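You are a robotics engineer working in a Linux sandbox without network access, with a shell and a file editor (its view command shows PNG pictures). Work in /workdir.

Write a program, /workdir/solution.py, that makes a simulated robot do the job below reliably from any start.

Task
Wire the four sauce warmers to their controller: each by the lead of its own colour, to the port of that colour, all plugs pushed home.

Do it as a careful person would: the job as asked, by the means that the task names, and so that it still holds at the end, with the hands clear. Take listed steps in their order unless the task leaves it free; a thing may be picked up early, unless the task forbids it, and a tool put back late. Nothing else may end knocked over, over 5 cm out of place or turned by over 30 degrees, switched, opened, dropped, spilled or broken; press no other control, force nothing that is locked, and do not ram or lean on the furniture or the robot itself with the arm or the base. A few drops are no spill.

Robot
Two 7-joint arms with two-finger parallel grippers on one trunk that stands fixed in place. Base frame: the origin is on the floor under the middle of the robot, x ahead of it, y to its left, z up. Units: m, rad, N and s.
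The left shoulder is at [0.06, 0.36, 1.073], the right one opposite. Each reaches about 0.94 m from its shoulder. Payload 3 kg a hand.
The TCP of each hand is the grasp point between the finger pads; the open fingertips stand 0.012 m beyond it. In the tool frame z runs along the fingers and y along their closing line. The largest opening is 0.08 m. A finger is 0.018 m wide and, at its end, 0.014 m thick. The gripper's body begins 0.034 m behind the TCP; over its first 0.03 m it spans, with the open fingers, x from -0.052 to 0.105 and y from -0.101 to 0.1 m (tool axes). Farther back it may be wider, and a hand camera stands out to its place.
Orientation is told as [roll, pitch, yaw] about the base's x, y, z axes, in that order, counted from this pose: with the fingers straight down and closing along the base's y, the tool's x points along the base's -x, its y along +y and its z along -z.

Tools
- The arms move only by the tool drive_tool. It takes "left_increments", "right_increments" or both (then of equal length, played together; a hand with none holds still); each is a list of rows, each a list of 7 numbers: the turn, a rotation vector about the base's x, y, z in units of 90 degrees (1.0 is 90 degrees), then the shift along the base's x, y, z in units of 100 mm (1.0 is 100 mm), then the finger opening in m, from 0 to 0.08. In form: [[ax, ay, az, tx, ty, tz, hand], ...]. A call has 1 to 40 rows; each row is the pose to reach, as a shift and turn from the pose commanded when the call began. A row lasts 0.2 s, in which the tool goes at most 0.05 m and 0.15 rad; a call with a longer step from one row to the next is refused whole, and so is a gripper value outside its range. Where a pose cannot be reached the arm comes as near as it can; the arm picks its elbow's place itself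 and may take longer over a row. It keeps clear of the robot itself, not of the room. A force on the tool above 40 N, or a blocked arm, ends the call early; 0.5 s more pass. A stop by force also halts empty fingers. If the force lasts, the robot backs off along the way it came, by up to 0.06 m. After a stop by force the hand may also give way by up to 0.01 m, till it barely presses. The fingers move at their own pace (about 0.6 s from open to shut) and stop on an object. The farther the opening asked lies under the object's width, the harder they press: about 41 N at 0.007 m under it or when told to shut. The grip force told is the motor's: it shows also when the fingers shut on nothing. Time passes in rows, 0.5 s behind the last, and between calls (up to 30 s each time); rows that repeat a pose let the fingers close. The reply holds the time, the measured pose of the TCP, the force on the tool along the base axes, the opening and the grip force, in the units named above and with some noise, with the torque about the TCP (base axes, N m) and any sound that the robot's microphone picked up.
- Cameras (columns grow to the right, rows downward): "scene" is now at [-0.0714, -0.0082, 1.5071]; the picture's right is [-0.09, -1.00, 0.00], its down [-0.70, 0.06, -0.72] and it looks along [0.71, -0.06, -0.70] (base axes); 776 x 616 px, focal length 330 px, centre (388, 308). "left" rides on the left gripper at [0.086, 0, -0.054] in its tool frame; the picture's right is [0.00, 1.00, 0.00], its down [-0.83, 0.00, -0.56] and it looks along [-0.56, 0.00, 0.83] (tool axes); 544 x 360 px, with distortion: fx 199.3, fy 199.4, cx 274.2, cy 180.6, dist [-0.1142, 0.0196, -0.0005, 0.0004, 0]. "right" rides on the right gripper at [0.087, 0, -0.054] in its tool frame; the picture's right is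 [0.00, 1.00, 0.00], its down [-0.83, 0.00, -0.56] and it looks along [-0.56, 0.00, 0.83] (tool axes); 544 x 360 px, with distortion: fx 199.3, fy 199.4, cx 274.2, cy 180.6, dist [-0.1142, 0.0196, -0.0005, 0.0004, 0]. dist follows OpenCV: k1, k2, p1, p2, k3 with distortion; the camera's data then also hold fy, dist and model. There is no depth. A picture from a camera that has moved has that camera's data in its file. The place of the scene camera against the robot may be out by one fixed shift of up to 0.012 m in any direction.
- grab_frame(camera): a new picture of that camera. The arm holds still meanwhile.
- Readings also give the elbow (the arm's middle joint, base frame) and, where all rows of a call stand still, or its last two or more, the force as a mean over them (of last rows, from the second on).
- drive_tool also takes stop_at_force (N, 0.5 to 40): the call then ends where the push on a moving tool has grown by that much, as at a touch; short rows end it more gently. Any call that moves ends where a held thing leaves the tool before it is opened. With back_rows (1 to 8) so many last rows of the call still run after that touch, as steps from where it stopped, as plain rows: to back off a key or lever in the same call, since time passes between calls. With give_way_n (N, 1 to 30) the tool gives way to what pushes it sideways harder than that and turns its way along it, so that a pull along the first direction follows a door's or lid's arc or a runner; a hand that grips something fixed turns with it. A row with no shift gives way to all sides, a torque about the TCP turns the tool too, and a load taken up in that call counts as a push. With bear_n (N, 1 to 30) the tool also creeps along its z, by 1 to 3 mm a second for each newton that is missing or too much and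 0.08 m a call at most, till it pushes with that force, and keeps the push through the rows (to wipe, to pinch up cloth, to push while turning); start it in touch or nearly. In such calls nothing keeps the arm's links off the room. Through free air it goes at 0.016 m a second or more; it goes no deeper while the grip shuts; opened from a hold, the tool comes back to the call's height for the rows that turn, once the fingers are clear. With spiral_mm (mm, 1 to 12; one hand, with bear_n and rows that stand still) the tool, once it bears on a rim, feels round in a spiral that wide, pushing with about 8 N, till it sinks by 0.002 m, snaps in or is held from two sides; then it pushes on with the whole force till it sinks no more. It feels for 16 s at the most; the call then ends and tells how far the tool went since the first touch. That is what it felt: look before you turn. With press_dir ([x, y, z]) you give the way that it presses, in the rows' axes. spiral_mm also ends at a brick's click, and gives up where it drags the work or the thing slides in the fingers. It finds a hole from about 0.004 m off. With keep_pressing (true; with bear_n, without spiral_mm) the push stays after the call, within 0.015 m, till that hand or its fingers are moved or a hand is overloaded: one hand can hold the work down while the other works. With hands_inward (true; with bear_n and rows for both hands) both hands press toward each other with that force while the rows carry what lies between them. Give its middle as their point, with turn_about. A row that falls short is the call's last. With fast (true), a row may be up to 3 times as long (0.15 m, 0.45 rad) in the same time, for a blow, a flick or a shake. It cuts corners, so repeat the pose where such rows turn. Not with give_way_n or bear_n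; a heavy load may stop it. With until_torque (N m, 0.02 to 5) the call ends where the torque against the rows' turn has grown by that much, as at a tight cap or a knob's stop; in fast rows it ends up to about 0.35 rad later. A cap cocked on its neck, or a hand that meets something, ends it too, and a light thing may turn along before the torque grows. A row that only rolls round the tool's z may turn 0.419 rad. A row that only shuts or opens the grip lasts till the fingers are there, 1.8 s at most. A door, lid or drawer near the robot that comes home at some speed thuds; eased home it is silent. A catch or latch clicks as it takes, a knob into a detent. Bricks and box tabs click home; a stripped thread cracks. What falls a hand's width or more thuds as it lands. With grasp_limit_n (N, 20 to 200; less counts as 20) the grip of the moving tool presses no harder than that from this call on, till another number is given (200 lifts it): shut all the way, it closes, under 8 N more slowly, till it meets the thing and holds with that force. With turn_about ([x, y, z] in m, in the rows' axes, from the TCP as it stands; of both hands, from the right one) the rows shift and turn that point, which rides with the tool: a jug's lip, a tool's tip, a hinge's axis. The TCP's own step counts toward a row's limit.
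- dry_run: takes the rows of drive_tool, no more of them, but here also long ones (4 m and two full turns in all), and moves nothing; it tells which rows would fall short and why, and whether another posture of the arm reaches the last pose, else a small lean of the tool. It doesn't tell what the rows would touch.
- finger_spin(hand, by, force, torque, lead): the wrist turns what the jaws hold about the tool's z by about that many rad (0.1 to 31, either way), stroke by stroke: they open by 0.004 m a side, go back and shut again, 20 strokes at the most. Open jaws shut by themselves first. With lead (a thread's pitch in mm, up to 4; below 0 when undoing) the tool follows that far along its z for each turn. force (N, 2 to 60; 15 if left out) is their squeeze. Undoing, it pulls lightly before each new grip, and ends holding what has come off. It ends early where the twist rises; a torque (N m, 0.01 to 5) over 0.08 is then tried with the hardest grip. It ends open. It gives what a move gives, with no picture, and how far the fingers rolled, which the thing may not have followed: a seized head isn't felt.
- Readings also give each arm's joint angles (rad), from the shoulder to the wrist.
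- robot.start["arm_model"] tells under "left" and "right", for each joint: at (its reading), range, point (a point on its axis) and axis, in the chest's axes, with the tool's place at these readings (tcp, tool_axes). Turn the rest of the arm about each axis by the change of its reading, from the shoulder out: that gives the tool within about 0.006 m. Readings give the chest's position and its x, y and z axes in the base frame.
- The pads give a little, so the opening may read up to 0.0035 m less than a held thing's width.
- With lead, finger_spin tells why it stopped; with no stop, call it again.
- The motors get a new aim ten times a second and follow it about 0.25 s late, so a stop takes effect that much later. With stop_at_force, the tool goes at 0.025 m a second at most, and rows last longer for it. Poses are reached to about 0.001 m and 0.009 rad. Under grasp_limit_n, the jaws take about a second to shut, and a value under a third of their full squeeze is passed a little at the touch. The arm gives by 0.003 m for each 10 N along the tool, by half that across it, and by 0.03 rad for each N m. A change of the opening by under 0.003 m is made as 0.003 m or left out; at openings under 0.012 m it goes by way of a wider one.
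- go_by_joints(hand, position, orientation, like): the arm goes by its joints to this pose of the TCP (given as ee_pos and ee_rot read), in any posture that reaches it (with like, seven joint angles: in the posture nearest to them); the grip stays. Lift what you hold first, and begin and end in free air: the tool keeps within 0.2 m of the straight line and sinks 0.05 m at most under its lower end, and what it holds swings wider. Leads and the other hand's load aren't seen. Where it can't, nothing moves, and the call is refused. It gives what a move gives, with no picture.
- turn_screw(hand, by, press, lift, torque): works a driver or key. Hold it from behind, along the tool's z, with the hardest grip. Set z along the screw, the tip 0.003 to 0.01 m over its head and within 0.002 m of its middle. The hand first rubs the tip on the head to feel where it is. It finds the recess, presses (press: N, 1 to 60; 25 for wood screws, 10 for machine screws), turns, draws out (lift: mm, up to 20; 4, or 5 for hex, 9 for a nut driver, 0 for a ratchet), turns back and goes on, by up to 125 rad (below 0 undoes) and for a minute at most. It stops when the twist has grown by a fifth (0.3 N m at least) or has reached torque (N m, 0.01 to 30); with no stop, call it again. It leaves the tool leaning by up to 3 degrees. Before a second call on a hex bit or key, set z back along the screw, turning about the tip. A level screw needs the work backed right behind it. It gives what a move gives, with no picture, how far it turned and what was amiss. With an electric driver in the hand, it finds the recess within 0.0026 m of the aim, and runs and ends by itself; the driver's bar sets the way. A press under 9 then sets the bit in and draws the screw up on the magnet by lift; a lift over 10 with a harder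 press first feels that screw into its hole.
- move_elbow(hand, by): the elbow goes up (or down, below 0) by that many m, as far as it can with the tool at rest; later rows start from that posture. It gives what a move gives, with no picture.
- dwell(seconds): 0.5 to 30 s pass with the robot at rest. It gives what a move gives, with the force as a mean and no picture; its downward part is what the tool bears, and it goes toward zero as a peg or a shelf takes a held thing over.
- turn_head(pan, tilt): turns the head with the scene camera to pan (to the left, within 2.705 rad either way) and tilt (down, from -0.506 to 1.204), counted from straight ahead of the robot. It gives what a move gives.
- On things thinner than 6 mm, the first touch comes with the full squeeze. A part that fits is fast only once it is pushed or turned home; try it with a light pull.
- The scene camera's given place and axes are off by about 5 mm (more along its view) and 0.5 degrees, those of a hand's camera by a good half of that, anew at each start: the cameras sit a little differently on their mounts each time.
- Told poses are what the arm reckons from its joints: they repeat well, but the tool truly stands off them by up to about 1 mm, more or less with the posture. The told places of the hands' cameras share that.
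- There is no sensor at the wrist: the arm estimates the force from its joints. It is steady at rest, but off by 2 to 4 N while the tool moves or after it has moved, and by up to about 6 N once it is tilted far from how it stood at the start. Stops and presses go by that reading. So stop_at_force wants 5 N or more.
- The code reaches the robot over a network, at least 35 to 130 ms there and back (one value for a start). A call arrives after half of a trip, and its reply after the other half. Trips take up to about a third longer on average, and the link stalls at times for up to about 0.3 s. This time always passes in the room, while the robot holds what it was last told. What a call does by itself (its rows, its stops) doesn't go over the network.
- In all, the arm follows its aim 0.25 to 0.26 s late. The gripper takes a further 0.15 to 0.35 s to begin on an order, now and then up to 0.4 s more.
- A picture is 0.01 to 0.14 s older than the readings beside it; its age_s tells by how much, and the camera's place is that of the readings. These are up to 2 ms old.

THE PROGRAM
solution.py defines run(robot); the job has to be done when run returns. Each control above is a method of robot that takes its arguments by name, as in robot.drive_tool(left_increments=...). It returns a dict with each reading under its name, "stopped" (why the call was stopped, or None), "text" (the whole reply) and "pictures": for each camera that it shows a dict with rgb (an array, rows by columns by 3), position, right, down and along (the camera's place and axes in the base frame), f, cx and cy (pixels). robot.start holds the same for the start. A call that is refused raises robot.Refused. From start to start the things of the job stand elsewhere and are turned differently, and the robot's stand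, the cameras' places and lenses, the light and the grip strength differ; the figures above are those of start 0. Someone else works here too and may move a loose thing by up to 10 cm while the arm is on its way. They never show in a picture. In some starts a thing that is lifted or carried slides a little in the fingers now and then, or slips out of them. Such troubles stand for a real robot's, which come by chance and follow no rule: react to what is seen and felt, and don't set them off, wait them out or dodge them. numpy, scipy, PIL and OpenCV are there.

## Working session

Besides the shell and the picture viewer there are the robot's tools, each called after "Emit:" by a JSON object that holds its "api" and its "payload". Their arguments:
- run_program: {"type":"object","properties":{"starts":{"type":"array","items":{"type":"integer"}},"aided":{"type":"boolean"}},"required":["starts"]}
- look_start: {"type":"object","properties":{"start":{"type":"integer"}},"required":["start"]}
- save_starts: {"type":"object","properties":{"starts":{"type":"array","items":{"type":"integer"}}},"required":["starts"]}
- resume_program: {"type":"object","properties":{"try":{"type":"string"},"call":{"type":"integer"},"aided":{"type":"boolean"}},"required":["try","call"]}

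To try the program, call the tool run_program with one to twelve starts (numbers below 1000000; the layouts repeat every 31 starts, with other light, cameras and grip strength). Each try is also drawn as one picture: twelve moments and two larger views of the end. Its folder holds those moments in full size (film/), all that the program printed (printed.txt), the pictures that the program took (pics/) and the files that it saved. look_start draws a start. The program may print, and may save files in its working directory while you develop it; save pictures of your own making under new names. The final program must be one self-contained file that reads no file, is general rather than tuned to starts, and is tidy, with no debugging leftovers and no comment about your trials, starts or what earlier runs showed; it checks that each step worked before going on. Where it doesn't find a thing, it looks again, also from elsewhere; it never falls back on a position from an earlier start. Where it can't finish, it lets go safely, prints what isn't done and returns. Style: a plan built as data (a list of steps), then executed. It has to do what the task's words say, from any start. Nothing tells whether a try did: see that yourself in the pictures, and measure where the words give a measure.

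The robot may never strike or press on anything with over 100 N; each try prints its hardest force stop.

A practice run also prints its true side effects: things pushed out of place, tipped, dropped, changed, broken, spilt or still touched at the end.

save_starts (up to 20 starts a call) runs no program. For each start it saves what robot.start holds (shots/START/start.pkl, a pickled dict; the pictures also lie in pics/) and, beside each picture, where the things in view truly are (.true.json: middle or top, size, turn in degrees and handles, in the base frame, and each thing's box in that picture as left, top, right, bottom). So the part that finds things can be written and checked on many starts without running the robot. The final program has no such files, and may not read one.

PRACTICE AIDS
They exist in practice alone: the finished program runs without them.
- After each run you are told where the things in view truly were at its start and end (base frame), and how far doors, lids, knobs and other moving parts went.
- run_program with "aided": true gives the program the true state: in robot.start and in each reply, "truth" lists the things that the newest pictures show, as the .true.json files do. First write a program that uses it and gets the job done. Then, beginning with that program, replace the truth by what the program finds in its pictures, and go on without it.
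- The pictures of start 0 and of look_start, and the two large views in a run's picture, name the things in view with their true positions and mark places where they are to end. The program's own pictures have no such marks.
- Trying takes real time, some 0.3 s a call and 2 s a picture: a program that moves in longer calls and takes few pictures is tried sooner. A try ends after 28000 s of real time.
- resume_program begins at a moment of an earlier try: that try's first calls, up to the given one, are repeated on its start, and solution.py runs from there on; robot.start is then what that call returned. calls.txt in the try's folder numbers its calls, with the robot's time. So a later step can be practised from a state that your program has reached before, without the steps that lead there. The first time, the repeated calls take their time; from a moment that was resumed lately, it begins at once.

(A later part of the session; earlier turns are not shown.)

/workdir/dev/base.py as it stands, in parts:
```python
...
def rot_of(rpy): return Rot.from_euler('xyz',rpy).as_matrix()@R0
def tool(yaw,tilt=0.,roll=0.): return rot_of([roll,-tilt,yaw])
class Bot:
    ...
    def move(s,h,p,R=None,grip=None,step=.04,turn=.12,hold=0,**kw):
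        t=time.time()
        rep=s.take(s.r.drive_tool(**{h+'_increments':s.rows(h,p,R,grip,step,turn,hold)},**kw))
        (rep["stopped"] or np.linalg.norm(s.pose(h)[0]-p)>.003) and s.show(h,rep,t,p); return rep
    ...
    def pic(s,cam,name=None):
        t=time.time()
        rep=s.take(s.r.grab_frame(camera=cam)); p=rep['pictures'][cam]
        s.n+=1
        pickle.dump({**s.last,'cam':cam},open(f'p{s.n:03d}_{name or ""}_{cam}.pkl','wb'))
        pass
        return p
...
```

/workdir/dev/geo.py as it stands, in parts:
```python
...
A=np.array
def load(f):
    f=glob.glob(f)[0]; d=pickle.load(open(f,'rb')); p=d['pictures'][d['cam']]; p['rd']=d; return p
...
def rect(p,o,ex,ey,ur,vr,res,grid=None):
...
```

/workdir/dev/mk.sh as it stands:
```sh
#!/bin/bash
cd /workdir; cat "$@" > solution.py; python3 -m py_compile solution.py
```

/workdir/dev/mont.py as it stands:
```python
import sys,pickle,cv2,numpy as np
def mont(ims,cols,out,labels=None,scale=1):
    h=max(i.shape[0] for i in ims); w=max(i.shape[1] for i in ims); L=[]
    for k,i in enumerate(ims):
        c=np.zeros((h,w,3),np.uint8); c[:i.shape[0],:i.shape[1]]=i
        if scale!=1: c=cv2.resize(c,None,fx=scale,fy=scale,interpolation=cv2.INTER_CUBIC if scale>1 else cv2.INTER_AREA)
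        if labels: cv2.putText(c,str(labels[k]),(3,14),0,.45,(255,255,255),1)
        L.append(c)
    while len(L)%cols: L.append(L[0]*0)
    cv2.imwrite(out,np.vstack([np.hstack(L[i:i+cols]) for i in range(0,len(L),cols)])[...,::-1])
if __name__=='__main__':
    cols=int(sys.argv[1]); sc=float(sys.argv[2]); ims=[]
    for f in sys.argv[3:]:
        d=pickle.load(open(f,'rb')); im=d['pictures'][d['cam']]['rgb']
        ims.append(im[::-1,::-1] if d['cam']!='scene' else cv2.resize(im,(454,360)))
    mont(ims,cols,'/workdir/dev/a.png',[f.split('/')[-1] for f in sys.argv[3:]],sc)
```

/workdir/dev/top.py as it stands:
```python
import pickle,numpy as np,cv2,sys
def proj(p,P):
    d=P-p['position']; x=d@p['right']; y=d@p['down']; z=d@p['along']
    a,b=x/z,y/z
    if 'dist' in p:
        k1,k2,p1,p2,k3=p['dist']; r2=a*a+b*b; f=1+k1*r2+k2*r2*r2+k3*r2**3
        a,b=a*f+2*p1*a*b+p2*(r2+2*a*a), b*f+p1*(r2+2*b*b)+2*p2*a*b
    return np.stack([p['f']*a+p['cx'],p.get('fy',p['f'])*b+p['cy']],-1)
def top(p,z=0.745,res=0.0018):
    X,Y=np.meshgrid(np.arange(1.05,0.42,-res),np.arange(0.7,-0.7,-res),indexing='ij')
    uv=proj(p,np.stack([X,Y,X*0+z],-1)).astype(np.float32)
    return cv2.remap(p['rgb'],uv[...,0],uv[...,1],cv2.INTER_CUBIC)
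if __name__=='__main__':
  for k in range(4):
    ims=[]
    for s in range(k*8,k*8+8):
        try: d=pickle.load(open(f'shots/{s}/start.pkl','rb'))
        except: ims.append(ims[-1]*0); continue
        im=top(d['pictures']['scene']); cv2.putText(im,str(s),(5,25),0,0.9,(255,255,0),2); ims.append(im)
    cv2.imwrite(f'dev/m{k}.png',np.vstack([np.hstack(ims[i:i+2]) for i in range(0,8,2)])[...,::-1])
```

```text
hes the last pose from here)', 'truth': [{'name': 'red lead', 'centre': [0.571, -0.223, 0.743], 'corners': [[0.538, -0.098, 0.746], [0.564, -0.332, 0.747], [0.595, -0.331, 0.747], [0.582, -0.095, 0.746]], 'top_z': 0.748}, {'name': 'red plug', 'centre': [0.537, -0.076, 0.746], 'size': [0.013, 0.013, 0.048], 'yaw': 141.0, 'tilt': 90, 'foot_top_z': [0.74, 0.753]}, {'name': 'red plug', 'centre': [0.581, -0.073, 0.746], 'size': [0.013, 0.013, 0.048], 'yaw': -178.0, 'tilt': 90, 'foot_top_z': [0.74, 0.753]}, {'name': 'yellow lead', 'centre': [0.673, 0.256, 0.742], 'corners': [[0.655, 0.369, 0.742], [0.655, 0.128, 0.746], [0.699, 0.129, 0.746], [0.684, 0.373, 0.742]], 'top_z': 0.746}, {'name': 'yellow plug', 'centre': [0.655, 0.106, 0.746], 'size': [0.013, 0.013, 0.048], 'yaw': -177.0, 'tilt': 90, 'foot_top_z': [0.74, 0.753]}, {'name': 'yellow plug', 'centre': [0.699, 0.107, 0.746], 'size': [0.013, 0.013, 0.048], 'yaw': -33.0, 'tilt': 90, 'foot_top_z': [0.74, 0.753]}, {'name': 'green lead', 'centre': [0.638, -0.28, 0.743], 'corners': [[0.586, -0.376, 0.742], [0.62, -0.388, 0.742], [0.701, -0.165, 0.746], [0.659, -0.154, 0.746]], 'top_z': 0.747}, {'name': 'green plug', 'centre': [0.667, -0.133, 0.746], 'size': [0.013, 0.013, 0.048], 'yaw': -122.0, 'tilt': 90, 'foot_top_z': [0.74, 0.753]}, {'name': 'green plug', 'centre': [0.71, -0.145, 0.746], 'size': [0.013, 0.013, 0.048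], 'yaw': -36.0, 'tilt': 90, 'foot_top_z': [0.74, 0.753]}, {'name': 'blue lead', 'centre': [0.758, 0.083, 0.742], 'corners': [[0.678, -0.018, 0.746], [0.716, -0.039, 0.746], [0.827, 0.168, 0.742], [0.8, 0.187, 0.742]], 'top_z': 0.746}, {'name': 'blue plug', 'centre': [0.667, -0.037, 0.746], 'size': [0.013, 0.013, 0.048], 'yaw': -64.0, 'tilt': 90, 'foot_top_z': [0.74, 0.753]}, {'name': 'blue plug', 'centre': [0.706, -0.058, 0.746], 'size': [0.013, 0.013, 0.048], 'yaw': -87.0, 'tilt': 90, 'foot_top_z': [0.74, 0.753]}, {'name': 'gravy warmer', 'centre': [0.812, 0.284, 0.808], 'size': [0.115, 0.13, 0.136], 'yaw': -80.0, 'tilt': 0, 'foot_top_z': [0.74, 0.876]}, {'name': 'cream warmer', 'centre': [0.851, -0.409, 0.808], 'size': [0.115, 0.13, 0.136], 'yaw': -111.0, 'tilt': 0, 'foot_top_z': [0.74, 0.876]}, {'name': 'pesto warmer', 'centre': [0.824, -0.243, 0.808], 'size': [0.115, 0.13, 0.136], 'yaw': -94.0, 'tilt': 0, 'foot_top_z': [0.74, 0.876]}, {'name': 'curry warmer', 'centre': [0.792, 0.133, 0.809], 'size': [0.115, 0.13, 0.136], 'yaw': -84.0, 'tilt': 0, 'foot_top_z': [0.741, 0.877]}], 'pictures': {}}

start 20: the program ran to its end; ended at 72 s after 76 calls; force stops 0; side effects: none; picture: runs/009_start20/film.png
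truly, at the start (base frame, m): red lead middle [0.63, -0.097, 0.742]; red plug middle [0.606, 0.03, 0.746], turned 167.0 degrees; red plug middle [0.643, 0.054, 0.746], turned 92.0 degrees; yellow lead middle [0.609, 0.279, 0.742]; yellow plug middle [0.554, 0.152, 0.746], turned 34.0 degrees; yellow plug middle [0.591, 0.126, 0.746], turned 55.0 degrees; green lead middle [0.673, -0.266, 0.742]; green plug middle [0.653, -0.124, 0.746], turned 162.0 degrees; green plug middle [0.696, -0.114, 0.746], turned 88.0 degrees; blue lead middle [0.672, 0.377, 0.742]; blue plug middle [0.657, 0.227, 0.746], turned -170.0 degrees; blue plug middle [0.701, 0.229, 0.746], turned -26.0 degrees; gravy warmer middle [0.833, 0.402, 0.808], turned -67.0 degrees; cream warmer middle [0.808, -0.294, 0.808], turned -98.0 degrees; curry warmer middle [0.867, 0.229, 0.808], turned -85.0 degrees; pesto warmer middle [0.864, -0.139, 0.808], turned -98.0 degrees
truly, at the end (base frame, m): red lead middle [0.63, -0.097, 0.742]; red plug middle [0.606, 0.03, 0.746], turned 167.0 degrees; red plug middle [0.643, 0.054, 0.746], turned 92.0 degrees; yellow lead middle [0.609, 0.279, 0.742]; yellow plug middle [0.554, 0.152, 0.746], turned 34.0 degrees; yellow plug middle [0.591, 0.126, 0.746], turned 55.0 degrees; green lead middle [0.673, -0.266, 0.742]; green plug middle [0.653, -0.124, 0.746], turned 162.0 degrees; green plug middle [0.696, -0.114, 0.746], turned 88.0 degrees; blue lead middle [0.672, 0.377, 0.742]; blue plug middle [0.657, 0.227, 0.746], turned -170.0 degrees; blue plug middle [0.701, 0.229, 0.746], turned -26.0 degrees; cream warmer middle [0.808, -0.294, 0.808], turned -98.0 degrees; gravy warmer middle [0.833, 0.402, 0.808], turned -67.0 degrees; curry warmer middle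 [0.867, 0.229, 0.808], turned -85.0 degrees
last pose from here)', 'left hand would fall short': 'row 3 (row 3: joint 7 at its end (1 is at the shoulder); short by 0.172 m and 0.0 rad; no clear posture reaches the last pose from here)', 'truth': [{'name': 'red lead', 'centre': [0.63, -0.097, 0.742], 'corners': [[0.597, -0.201, 0.742], [0.627, -0.203, 0.742], [0.655, 0.036, 0.746], [0.617, 0.012, 0.746]], 'top_z': 0.746}, {'name': 'red plug', 'centre': [0.606, 0.03, 0.746], 'size': [0.013, 0.013, 0.048], 'yaw': 167.0, 'tilt': 90, 'foot_top_z': [0.74, 0.753]}, {'name': 'red plug', 'centre': [0.643, 0.054, 0.746], 'size': [0.013, 0.013, 0.048], 'yaw': 92.0, 'tilt': 90, 'foot_top_z': [0.74, 0.753]}, {'name': 'yellow lead', 'centre': [0.609, 0.279, 0.742], 'corners': [[0.567, 0.169, 0.746], [0.603, 0.144, 0.746], [0.639, 0.389, 0.742], [0.603, 0.39, 0.742]], 'top_z': 0.746}, {'name': 'yellow plug', 'centre': [0.554, 0.152, 0.746], 'size': [0.013, 0.013, 0.048], 'yaw': 34.0, 'tilt': 90, 'foot_top_z': [0.74, 0.753]}, {'name': 'yellow plug', 'centre': [0.591, 0.126, 0.746], 'size': [0.013, 0.013, 0.048], 'yaw': 55.0, 'tilt': 90, 'foot_top_z': [0.74, 0.753]}, {'name': 'green lead', 'centre': [0.673, -0.266, 0.742], 'corners': [[0.645, -0.375, 0.742], [0.679, -0.375, 0.742], [0.7, -0.135, 0.746], [0.658, -0.145, 0.746]], 'top_z': 0.746}, {'name': 'green plug', 'centre': [0.653, -0.124, 0.746], 'size': [0.013, 0.013, 0.048], 'yaw': 162.0, 'tilt': 90, 'foot_top_z': [0.74, 0.753]}, {'name': 'green plug', 'centre': [0.696, -0.114, 0.746], 'size': [0.013, 0.013, 0.048], 'yaw': 88.0, 'tilt': 90, 'foot_top_z': [0.74, 0.753]}, {'name': 'blue lead', 'centre': [0.672, 0.377, 0.742], 'corners': [[0.655, 0.487, 0.742], [0.656, 0.249, 0.746], [0.7, 0.251, 0.746], [0.688, 0.486, 0.742]], 'top_z':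 0.746}, {'name': 'blue plug', 'centre': [0.657, 0.227, 0.746], 'size': [0.013, 0.013, 0.048], 'yaw': -170.0, 'tilt': 90, 'foot_top_z': [0.74, 0.753]}, {'name': 'blue plug', 'centre': [0.701, 0.229, 0.746], 'size': [0.013, 0.013, 0.048], 'yaw': -26.0, 'tilt': 90, 'foot_top_z': [0.74, 0.753]}, {'name': 'cream warmer', 'centre': [0.808, -0.294, 0.808], 'size': [0.115, 0.13, 0.136], 'yaw': -98.0, 'tilt': 0, 'foot_top_z': [0.74, 0.876]}, {'name': 'gravy warmer', 'centre': [0.833, 0.402, 0.808], 'size': [0.115, 0.13, 0.136], 'yaw': -67.0, 'tilt': 0, 'foot_top_z': [0.74, 0.876]}, {'name': 'curry warmer', 'centre': [0.867, 0.229, 0.808], 'size': [0.115, 0.13, 0.136], 'yaw': -85.0, 'tilt': 0, 'foot_top_z': [0.74, 0.876]}], 'pictures': {}}

start 23: the program ran to its end; ended at 56 s after 62 calls; force stops 0; side effects: none; picture: runs/009_start23/film.png
truly, at the start (base frame, m): red lead middle [0.568, -0.162, 0.743]; red plug middle [0.552, -0.009, 0.746], turned 82.0 degrees; red plug middle [0.593, -0.018, 0.746], turned 61.0 degrees; yellow lead middle [0.617, 0.323, 0.742]; yellow plug middle [0.55, 0.187, 0.746], turned 158.0 degrees; yellow plug middle [0.592, 0.174, 0.746], turned 74.0 degrees; green lead middle [0.625, -0.173, 0.743]; green plug middle [0.635, -0.027, 0.746], turned -171.0 degrees; green plug middle [0.677, -0.028, 0.746], turned 154.0 degrees; blue lead middle [0.555, 0.207, 0.744]; blue plug middle [0.587, 0.061, 0.746], turned -66.0 degrees; blue plug middle [0.628, 0.079, 0.746], turned -66.0 degrees; curry warmer middle [0.77, 0.185, 0.808], turned -86.0 degrees; gravy warmer middle [0.791, 0.345, 0.808], turned -68.0 degrees; warmer controller middle [0.779, 0.003, 0.771], turned -90.0 degrees; cream warmer middle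 [0.8, -0.327, 0.808], turned -83.0 degrees
truly, at the end (base frame, m): red lead middle [0.568, -0.162, 0.743]; red plug middle [0.552, -0.009, 0.746], turned 82.0 degrees; red plug middle [0.593, -0.018, 0.746], turned 61.0 degrees; yellow lead middle [0.617, 0.323, 0.742]; yellow plug middle [0.55, 0.187, 0.746], turned 158.0 degrees; yellow plug middle [0.592, 0.174, 0.746], turned 74.0 degrees; green lead middle [0.625, -0.173, 0.743]; green plug middle [0.635, -0.027, 0.746], turned -171.0 degrees; green plug middle [0.677, -0.028, 0.746], turned 154.0 degrees; blue lead middle [0.555, 0.207, 0.744]; blue plug middle [0.587, 0.061, 0.746], turned -66.0 degrees; blue plug middle [0.628, 0.079, 0.746], turned -66.0 degrees; gravy warmer middle [0.791, 0.345, 0.808], turned -68.0 degrees; cream warmer middle [0.8, -0.327, 0.808], turned -83.0 degrees; curry warmer middle [0.77, 0.185, 0.808], turned -86.0 degrees; pesto warmer middle [0.812, -0.178, 0.808], turned -84.0 degrees
 posture reaches the last pose from here)', 'truth': [{'name': 'red lead', 'centre': [0.568, -0.162, 0.743], 'corners': [[0.549, -0.271, 0.742], [0.58, -0.271, 0.742], [0.591, -0.039, 0.746], [0.552, -0.031, 0.746]], 'top_z': 0.746}, {'name': 'red plug', 'centre': [0.552, -0.009, 0.746], 'size': [0.013, 0.013, 0.048], 'yaw': 82.0, 'tilt': 90, 'foot_top_z': [0.74, 0.753]}, {'name': 'red plug', 'centre': [0.593, -0.018, 0.746], 'size': [0.013, 0.013, 0.048], 'yaw': 61.0, 'tilt': 90, 'foot_top_z': [0.74, 0.753]}, {'name': 'yellow lead', 'centre': [0.617, 0.323, 0.742], 'corners': [[0.557, 0.208, 0.746], [0.599, 0.194, 0.746], [0.666, 0.429, 0.742], [0.638, 0.435, 0.742]], 'top_z': 0.746}, {'name': 'yellow plug', 'centre': [0.55, 0.187, 0.746], 'size': [0.013, 0.013, 0.048], 'yaw': 158.0, 'tilt':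 90, 'foot_top_z': [0.74, 0.753]}, {'name': 'yellow plug', 'centre': [0.592, 0.174, 0.746], 'size': [0.013, 0.013, 0.048], 'yaw': 74.0, 'tilt': 90, 'foot_top_z': [0.74, 0.753]}, {'name': 'green lead', 'centre': [0.625, -0.173, 0.743], 'corners': [[0.586, -0.277, 0.746], [0.619, -0.285, 0.744], [0.672, -0.049, 0.746], [0.63, -0.048, 0.746]], 'top_z': 0.746}, {'name': 'green plug', 'centre': [0.635, -0.027, 0.746], 'size': [0.013, 0.013, 0.048], 'yaw': -171.0, 'tilt': 90, 'foot_top_z': [0.74, 0.753]}, {'name': 'green plug', 'centre': [0.677, -0.028, 0.746], 'size': [0.013, 0.013, 0.048], 'yaw': 154.0, 'tilt': 90, 'foot_top_z': [0.74, 0.753]}, {'name': 'blue lead', 'centre': [0.555, 0.207, 0.744], 'corners': [[0.493, 0.28, 0.742], [0.579, 0.081, 0.746], [0.619, 0.099, 0.746], [0.548, 0.306, 0.742]], 'top_z': 0.749}, {'name': 'blue plug', 'centre': [0.587, 0.061, 0.746], 'size': [0.013, 0.013, 0.048], 'yaw': -66.0, 'tilt': 90, 'foot_top_z': [0.74, 0.753]}, {'name': 'blue plug', 'centre': [0.628, 0.079, 0.746], 'size': [0.013, 0.013, 0.048], 'yaw': -66.0, 'tilt': 90, 'foot_top_z': [0.74, 0.753]}, {'name': 'gravy warmer', 'centre': [0.791, 0.345, 0.808], 'size': [0.115, 0.13, 0.136], 'yaw': -68.0, 'tilt': 0, 'foot_top_z': [0.74, 0.876]}, {'name': 'cream warmer', 'centre': [0.8, -0.327, 0.808], 'size': [0.115, 0.13, 0.136], 'yaw': -83.0, 'tilt': 0, 'foot_top_z': [0.74, 0.876]}, {'name': 'curry warmer', 'centre': [0.77, 0.185, 0.808], 'size': [0.115, 0.13, 0.136], 'yaw': -86.0, 'tilt': 0, 'foot_top_z': [0.74, 0.876]}, {'name': 'pesto warmer', 'centre': [0.812, -0.178, 0.808], 'size': [0.115, 0.13, 0.136], 'yaw': -84.0, 'tilt': 0, 'foot_top_z': [0.74, 0.876]}], 'pictures': {}}

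start 28: the program ran to its end; ended at 69 s after 76 calls; force stops 1, the hardest at 40 N; side effects: none; picture: runs/009_start28/film.png
truly, at the start (base frame, m): red lead middle [0.738, -0.188, 0.773]; red plug middle [0.67, -0.068, 0.746], turned -44.0 degrees; red plug middle [0.711, -0.051, 0.746], turned 123.0 degrees; yellow lead middle [0.562, 0.254, 0.74]; yellow plug middle [0.605, 0.109, 0.746], turned -69.0 degrees; yellow plug middle [0.644, 0.127, 0.746], turned -153.0 degrees; green lead middle [0.652, -0.324, 0.742]; green plug middle [0.668, -0.174, 0.746], turned 134.0 degrees; green plug middle [0.711, -0.185, 0.746], turned 79.0 degrees; blue lead middle [0.764, 0.248, 0.742]; blue plug middle [0.699, 0.112, 0.746], turned 36.0 degrees; blue plug middle [0.741, 0.099, 0.746], turned 80.0 degrees; pesto warmer middle [0.825, -0.241, 0.808], turned -97.0 degrees
truly, at the end (base frame, m): red lead middle [0.739, -0.188, 0.773]; red plug middle [0.67, -0.068, 0.746], turned -54.0 degrees; red plug middle [0.711, -0.051, 0.746], turned 136.0 degrees; yellow lead middle [0.562, 0.254, 0.74]; yellow plug middle [0.605, 0.109, 0.746], turned -69.0 degrees; yellow plug middle [0.644, 0.127, 0.746], turned -153.0 degrees; green lead middle [0.652, -0.324, 0.742]; green plug middle [0.668, -0.174, 0.746], turned 134.0 degrees; green plug middle [0.711, -0.185, 0.746], turned 82.0 degrees; blue lead middle [0.764, 0.248, 0.742]; blue plug middle [0.699, 0.112, 0.746], turned 36.0 degrees; blue plug middle [0.741, 0.099, 0.746], turned 80.0 degrees; gravy warmer middle [0.844, 0.303, 0.808], turned -77.0 degrees; pesto warmer middle [0.828, -0.24, 0.808], turned -97.0 degrees; cream warmer middle [0.868, -0.408, 0.808], turned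 -107.0 degrees
e from here)', 'left hand would fall short': 'row 3 (row 3: joint 7 at its end (1 is at the shoulder); short by 0.171 m and 0.0 rad; no clear posture reaches the last pose from here)', 'truth': [{'name': 'red lead', 'centre': [0.739, -0.188, 0.773], 'corners': [[0.678, -0.088, 0.746], [0.733, -0.278, 0.783], [0.777, -0.265, 0.816], [0.719, -0.071, 0.746]], 'top_z': 0.82}, {'name': 'red plug', 'centre': [0.67, -0.068, 0.746], 'size': [0.013, 0.013, 0.048], 'yaw': -54.0, 'tilt': 90, 'foot_top_z': [0.74, 0.753]}, {'name': 'red plug', 'centre': [0.711, -0.051, 0.746], 'size': [0.013, 0.013, 0.048], 'yaw': 136.0, 'tilt': 90, 'foot_top_z': [0.74, 0.753]}, {'name': 'yellow lead', 'centre': [0.562, 0.254, 0.74], 'corners': [[0.503, 0.351, 0.732], [0.595, 0.129, 0.746], [0.635, 0.147, 0.746], [0.527, 0.366, 0.738]], 'top_z': 0.746}, {'name': 'yellow plug', 'centre': [0.605, 0.109, 0.746], 'size': [0.013, 0.013, 0.048], 'yaw': -69.0, 'tilt': 90, 'foot_top_z': [0.74, 0.753]}, {'name': 'yellow plug', 'centre': [0.644, 0.127, 0.746], 'size': [0.013, 0.013, 0.048], 'yaw': -153.0, 'tilt': 90, 'foot_top_z': [0.74, 0.753]}, {'name': 'green lead', 'centre': [0.652, -0.324, 0.742], 'corners': [[0.605, -0.422, 0.742], [0.64, -0.434, 0.742], [0.705, -0.206, 0.746], [0.663, -0.195, 0.746]], 'top_z': 0.746}, {'name': 'green plug', 'centre': [0.668, -0.174, 0.746], 'size': [0.013, 0.013, 0.048], 'yaw': 134.0, 'tilt': 90, 'foot_top_z': [0.74, 0.753]}, {'name': 'green plug', 'centre': [0.711, -0.185, 0.746], 'size': [0.013, 0.013, 0.048], 'yaw': 82.0, 'tilt': 90, 'foot_top_z': [0.74, 0.753]}, {'name': 'blue lead', 'centre': [0.764, 0.248, 0.742], 'corners': [[0.705, 0.132, 0.746], [0.747, 0.12, 0.746], [0.815, 0.345, 0.742], [0.784, 0.358, 0.742]], 'top_z': 0.746}, {'name': 'blue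 plug', 'centre': [0.699, 0.112, 0.746], 'size': [0.013, 0.013, 0.048], 'yaw': 36.0, 'tilt': 90, 'foot_top_z': [0.74, 0.753]}, {'name': 'blue plug', 'centre': [0.741, 0.099, 0.746], 'size': [0.013, 0.013, 0.048], 'yaw': 80.0, 'tilt': 90, 'foot_top_z': [0.74, 0.753]}, {'name': 'gravy warmer', 'centre': [0.844, 0.303, 0.808], 'size': [0.115, 0.13, 0.136], 'yaw': -77.0, 'tilt': 0, 'foot_top_z': [0.74, 0.877]}, {'name': 'pesto warmer', 'centre': [0.828, -0.24, 0.808], 'size': [0.115, 0.13, 0.136], 'yaw': -97.0, 'tilt': 0, 'foot_top_z': [0.74, 0.876]}, {'name': 'cream warmer', 'centre': [0.868, -0.408, 0.808], 'size': [0.115, 0.13, 0.136], 'yaw': -107.0, 'tilt': 0, 'foot_top_z': [0.74, 0.876]}], 'pictures': {}}

start 29: the program ran to its end; ended at 72 s after 76 calls; force stops 0; side effects: none; picture: runs/009_start29/film.png
truly, at the start (base frame, m): red lead middle [0.572, -0.196, 0.742]; red plug middle [0.579, -0.045, 0.746], turned -86.0 degrees; red plug middle [0.622, -0.054, 0.746], turned -7.0 degrees; yellow lead middle [0.651, 0.236, 0.743]; yellow plug middle [0.545, 0.124, 0.746], turned 128.0 degrees; yellow plug middle [0.585, 0.103, 0.746], turned -108.0 degrees; green lead middle [0.662, -0.364, 0.742]; green plug middle [0.647, -0.214, 0.746], turned -158.0 degrees; green plug middle [0.691, -0.216, 0.746], turned -3.0 degrees; blue lead middle [0.696, 0.135, 0.743]; blue plug middle [0.676, -0.015, 0.746], turned 1.0 degrees; blue plug middle [0.719, -0.012, 0.746], turned -14.0 degrees; curry warmer middle [0.792, 0.132, 0.808], turned -90.0 degrees; gravy warmer middle [0.838, 0.293, 0.808], turned -79.0 degrees; warmer controller middle [0.804, -0.045, 0.771], turned -90.0 degrees
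truly, at the end (base frame, m): red lead middle [0.572, -0.196, 0.742]; red plug middle [0.579, -0.045, 0.746], turned -86.0 degrees; red plug middle [0.622, -0.054, 0.746], turned -7.0 degrees; yellow lead middle [0.651, 0.236, 0.743]; yellow plug middle [0.545, 0.124, 0.746], turned 128.0 degrees; yellow plug middle [0.585, 0.103, 0.746], turned -108.0 degrees; green lead middle [0.662, -0.364, 0.742]; green plug middle [0.647, -0.214, 0.746], turned -158.0 degrees; green plug middle [0.691, -0.216, 0.746], turned -3.0 degrees; blue lead middle [0.696, 0.135, 0.743]; blue plug middle [0.676, -0.015, 0.746], turned 1.0 degrees; blue plug middle [0.719, -0.012, 0.746], turned -14.0 degrees; cream warmer middle [0.814, -0.391, 0.808], turned -116.0 degrees; gravy warmer middle [0.838, 0.293, 0.808], turned -79.0 degrees; pesto warmer middle [0.814, -0.23, 0.808], turned -89.0 degrees; curry warmer middle [0.792, 0.132, 0.808], turned -90.0 degrees
ure reaches the last pose from here)', 'truth': [{'name': 'red lead', 'centre': [0.572, -0.196, 0.742], 'corners': [[0.536, -0.299, 0.742], [0.566, -0.306, 0.742], [0.618, -0.075, 0.746], [0.575, -0.066, 0.746]], 'top_z': 0.746}, {'name': 'red plug', 'centre': [0.579, -0.045, 0.746], 'size': [0.013, 0.013, 0.048], 'yaw': -86.0, 'tilt': 90, 'foot_top_z': [0.74, 0.753]}, {'name': 'red plug', 'centre': [0.622, -0.054, 0.746], 'size': [0.013, 0.013, 0.048], 'yaw': -7.0, 'tilt': 90, 'foot_top_z': [0.74, 0.753]}, {'name': 'yellow lead', 'centre': [0.651, 0.236, 0.743], 'corners': [[0.556, 0.143, 0.746], [0.598, 0.12, 0.746], [0.729, 0.319, 0.743], [0.706, 0.337, 0.742]], 'top_z': 0.746}, {'name': 'yellow plug', 'centre': [0.545, 0.124, 0.746], 'size': [0.013, 0.013, 0.048], 'yaw': 128.0, 'tilt': 90, 'foot_top_z': [0.74, 0.753]}, {'name':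 'yellow plug', 'centre': [0.585, 0.103, 0.746], 'size': [0.013, 0.013, 0.048], 'yaw': -108.0, 'tilt': 90, 'foot_top_z': [0.74, 0.753]}, {'name': 'green lead', 'centre': [0.662, -0.364, 0.742], 'corners': [[0.636, -0.47, 0.742], [0.672, -0.474, 0.742], [0.69, -0.237, 0.746], [0.646, -0.235, 0.746]], 'top_z': 0.746}, {'name': 'green plug', 'centre': [0.647, -0.214, 0.746], 'size': [0.013, 0.013, 0.048], 'yaw': -158.0, 'tilt': 90, 'foot_top_z': [0.74, 0.753]}, {'name': 'green plug', 'centre': [0.691, -0.216, 0.746], 'size': [0.013, 0.013, 0.048], 'yaw': -3.0, 'tilt': 90, 'foot_top_z': [0.74, 0.753]}, {'name': 'blue lead', 'centre': [0.696, 0.135, 0.743], 'corners': [[0.678, 0.245, 0.744], [0.678, 0.006, 0.746], [0.718, 0.01, 0.746], [0.711, 0.244, 0.742]], 'top_z': 0.747}, {'name': 'blue plug', 'centre': [0.676, -0.015, 0.746], 'size': [0.013, 0.013, 0.048], 'yaw': 1.0, 'tilt': 90, 'foot_top_z': [0.74, 0.753]}, {'name': 'blue plug', 'centre': [0.719, -0.012, 0.746], 'size': [0.013, 0.013, 0.048], 'yaw': -14.0, 'tilt': 90, 'foot_top_z': [0.74, 0.753]}, {'name': 'cream warmer', 'centre': [0.814, -0.391, 0.808], 'size': [0.115, 0.13, 0.136], 'yaw': -116.0, 'tilt': 0, 'foot_top_z': [0.74, 0.876]}, {'name': 'gravy warmer', 'centre': [0.838, 0.293, 0.808], 'size': [0.115, 0.13, 0.136], 'yaw': -79.0, 'tilt': 0, 'foot_top_z': [0.74, 0.876]}, {'name': 'pesto warmer', 'centre': [0.814, -0.23, 0.808], 'size': [0.115, 0.13, 0.136], 'yaw': -89.0, 'tilt': 0, 'foot_top_z': [0.74, 0.876]}, {'name': 'curry warmer', 'centre': [0.792, 0.132, 0.808], 'size': [0.115, 0.13, 0.136], 'yaw': -90.0, 'tilt': 0, 'foot_top_z': [0.74, 0.876]}], 'pictures': {}}
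```

```bash
cd /workdir; grep -h '^\[' runs/009_start*/printed.txt | cut -c1-330; python3 - <<'E'
import sys; sys.path.insert(0,'dev')
from geo import *
ims=[]
for s in (0,7):
  for k in (3,7):
    p=load(f'runs/009_start{s}/p{k:03d}*'); d=p['rd']; h=d['cam']
    from base import rot_of
    R=rot_of(d[h+'_ee_rot']); t=A(d[h+'_ee_pos']); w=d[h+'_opening']
    for sg in (1,-1):
        ims.append(np.clip(rect(p,t+R@[.009,sg*w/2,0],-R[:,1],R[:,2],(-.022,.022),(-.022,.018),.0001,.005).astype(float)**.7*6,0,255).astype(np.uint8))
mont(ims,4,'dev/a.png')
E
```

```text
[46.5 real 0.8] right [0.7948, -0.1262, 0.7946] [0.004, -0.25, -0.194] F [-2.7, -4.7, 5.7] T [0.06, -0.28, 0.01] op 0.0124 0.1 err [ 1.1 -1.4  2.6] None [] []
[47.5 real 0.7] right [0.795, -0.1631, 0.7804] [0.0, -0.255, -0.19] F [-0.2, 2.0, -0.3] T [-0.26, 0.06, -0.27] op 0.013 0.0 err [-0.9  2.9 -1.6] None [] []
[45.3 real 0.8] right [0.716, -0.224, 0.8166] [0.002, -0.248, -0.543] F [1.0, 0.8, 0.9] T [0.04, 0.08, -0.02] op 0.013 0.1 err [-21.   -5.5  24.6] stopped in row 3 (right hand): the force on the tool passed its limit at 122 N (the readings are from after the stop); the commanded pose is now the measured one ['stops so far: 1, th
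[46.6 real 0.9] right [0.7208, -0.2298, 0.8122] [0.045, -0.271, -0.515] F [0.8, -0.3, 2.1] T [0.2, 0.06, 0.03] op 0.013 0.1 err [-4.2 28.1 30.2] stopped in row 2 (right hand): the force on the tool passed its limit at 40 N (the readings are from after the stop); the commanded pose is now the measured one ['stops so far: 2, the h
[44.4 real 0.8] right [0.7554, -0.3314, 0.7934] [0.021, -0.26, -0.349] F [-12.0, -3.5, 4.0] T [0.23, -0.78, 0.7] op 0.013 0.1 err [-2.6 -1.   1.4] None [] []
[45.4 real 0.7] right [0.7557, -0.3701, 0.7811] [-0.014, -0.239, -0.384] F [0.0, 2.4, 0.7] T [-0.46, -0.04, -0.13] op 0.013 0.1 err [ 2.7  1.3 -0.9] None [] []
[42.4 real 1.8] right [0.7645, -0.3379, 0.7945] [0.009, -0.25, -0.286] F [-4.8, 0.8, 2.3] T [0.07, -0.22, 0.41] op 0.013 0.1 err [-5.2 -1.8  2.5] stopped in row 3 (right hand): the force on the tool passed its limit at 40 N (the readings are from after the stop); the commanded pose is now the measured one ['stops so far: 1, the 
```

View /workdir/dev/a.png

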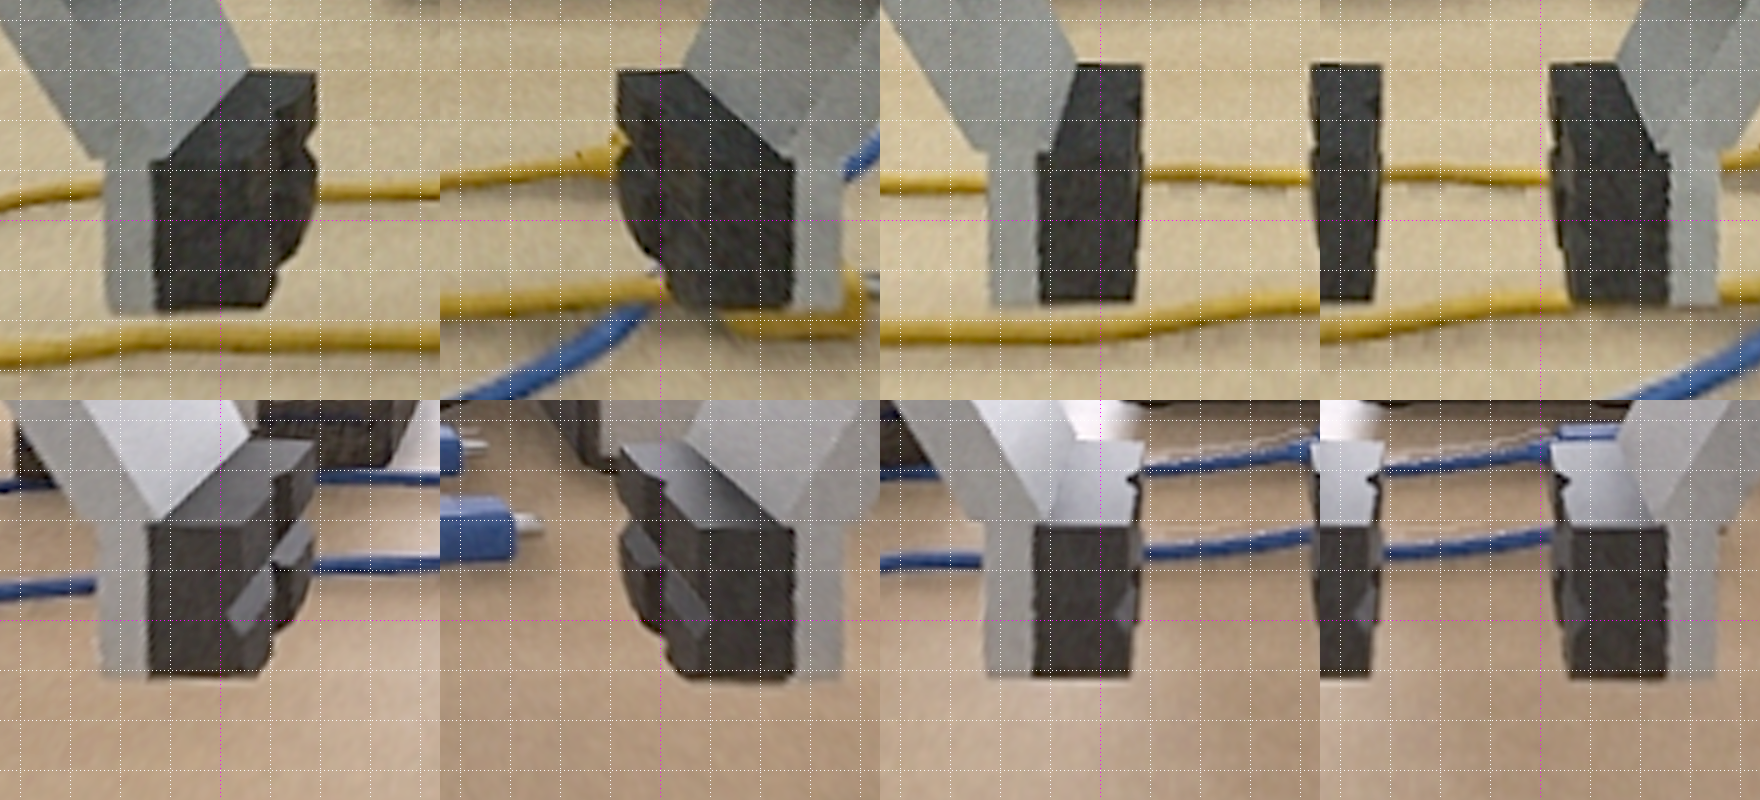

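```bash
cd /workdir
cat > dev/e5.py <<'E'
def run(robot):
    b=Bot(robot)
    b.move('left',[.55,.3,1.05],tool(-math.pi/2,.95))
    b.move('right',[.55,-.1,.93],tool(0),grip=.013)
    b.move('left',[.55,.16,1.05],tool(-math.pi/2,.95)); b.pic('left','side')
    b.move('right',[.55,-.1,.93],tool(math.pi/2),grip=.013); b.pic('left','front')
    b.move('right',[.55,-.1,.93],tool(-math.pi/2),grip=.013); b.pic('left','back')
    b.move('right',[.55,-.1,.93],tool(0),grip=.013)
    b.move('right',[.5,-.3,.93],tool(0),grip=.013)
    b.move('right',[.55,-.195,.90],tool(0,.8),grip=.08); b.pic('right','pot')
    b.move('right',[.62,-.195,.92],tool(0,.8),grip=.08); b.pic('right','pot')
E
dev/mk.sh dev/base.py dev/e5.py
```

```text
(no output)
```

Emit:
{"api": "run_program", "payload": {"starts": [2]}}

```text
start 2: the program ran to its end; ended at 23 s after 14 calls; force stops 0; side effects: none; picture: runs/010_start2/film.png
truly, at the start (base frame, m): red lead middle [0.58, -0.286, 0.742]; red plug middle [0.555, -0.137, 0.746], turned -74.0 degrees; red plug middle [0.599, -0.137, 0.746], turned 5.0 degrees; yellow lead middle [0.504, 0.263, 0.739]; yellow plug middle [0.545, 0.118, 0.746], turned -135.0 degrees; yellow plug middle [0.585, 0.136, 0.746], turned -154.0 degrees; green lead middle [0.692, -0.2, 0.742]; green plug middle [0.648, -0.056, 0.746], turned -147.0 degrees; green plug middle [0.692, -0.049, 0.746], turned 8.0 degrees; blue lead middle [0.617, 0.224, 0.742]; blue plug middle [0.67, 0.083, 0.746], turned -139.0 degrees; blue plug middle [0.709, 0.104, 0.746], turned 0.0 degrees; gravy warmer middle [0.764, 0.326, 0.808], turned -90.0 degrees; curry warmer middle [0.817, 0.183, 0.808], turned -91.0 degrees; pesto warmer middle [0.831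, -0.195, 0.808], turned -90.0 degrees; cream warmer middle [0.864, -0.344, 0.808], turned -99.0 degrees
truly, at the end (base frame, m): red lead middle [0.58, -0.286, 0.742]; red plug middle [0.555, -0.137, 0.746], turned -74.0 degrees; red plug middle [0.599, -0.137, 0.746], turned 5.0 degrees; yellow lead middle [0.504, 0.263, 0.739]; yellow plug middle [0.545, 0.118, 0.746], turned -135.0 degrees; yellow plug middle [0.585, 0.136, 0.746], turned -154.0 degrees; green lead middle [0.692, -0.2, 0.742]; green plug middle [0.648, -0.056, 0.746], turned -147.0 degrees; green plug middle [0.692, -0.049, 0.746], turned 8.0 degrees; blue lead middle [0.617, 0.224, 0.742]; blue plug middle [0.67, 0.083, 0.746], turned -139.0 degrees; blue plug middle [0.709, 0.104, 0.746], turned 0.0 degrees; pesto warmer middle [0.831, -0.195, 0.808], turned -90.0 degrees; warmer controller middle [0.83, 0.003, 0.771], turned -92.0 degrees; curry warmer middle [0.817, 0.183, 0.808], turned -91.0 degrees; gravy warmer middle [0.764, 0.326, 0.808], turned -90.0 degrees
[19.7 real 0.4] right [0.5477, -0.1001, 0.9302] [-0.001, -0.004, -1.346] F [-0.6, -1.3, 0.3] T [-0.07, -0.05, -0.09] op 0.0132 0.1 err [ 47.7 199.9   0.2] None ['right hand out of reach, approached as far as the arm can: row 1 (row 1: joint 2, 7 at its end (1 is at the shoulder); short by 0.016 m and 0.105 rad)'] []
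[22.0 real 1.2] right [0.5464, -0.1, 0.9304] [0.004, -0.014, -1.337] F [-1.5, -2.2, 1.0] T [0.0, -0.16, -0.09] op 0.0801 0.1 err [-3.6 95.  30.4] None ['right hand out of reach, approached as far as the arm can: row 1 (row 1: joint 2, 7 at its end (1 is at the shoulder); short by 0.008 m and 0.105 rad)'] []
[22.8 real 0.4] right [0.5464, -0.1, 0.9304] [0.004, -0.014, -1.337] F [-1.6, -2.2, 1.0] T [0.0, -0.16, -0.1] op 0.0801 0.2 err [-73.6  95.   10.4] None ['right hand out of reach, approached as far as the arm can: row 1 (row 1: joint 2, 7 at its end (1 is at the shoulder); short by 0.009 m and 0.122 rad)'] []
```

```bash
cd /workdir; python3 - <<'E'
import sys; sys.path.insert(0,'dev')
from geo import *
from base import rot_of
ims=[]
for k in (1,2,3):
    p=load(f'runs/010_start2/p{k:03d}*'); d=p['rd']; t=A(d['right_ee_pos']); print(p['position']-t)
    ims.append(rect(p,t,[-1,0,0],[0,0,-1],(-.14,.14),(-.2,.03),.0004,.02))
p=load(f'runs/010_start2/p005*')
ims.append(rect(p,[.831,-.195,.74],[0,-1,0],[0,0,-1],(-.14,.14),(-.2,.03),.0004,.02))
mont(ims,2,'dev/a.png')
E
```

```text
[-1.000e-04  3.552e-01  8.090e-02]
[3.000e-04 3.557e-01 8.180e-02]
[-2.000e-04  3.552e-01  8.150e-02]
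```

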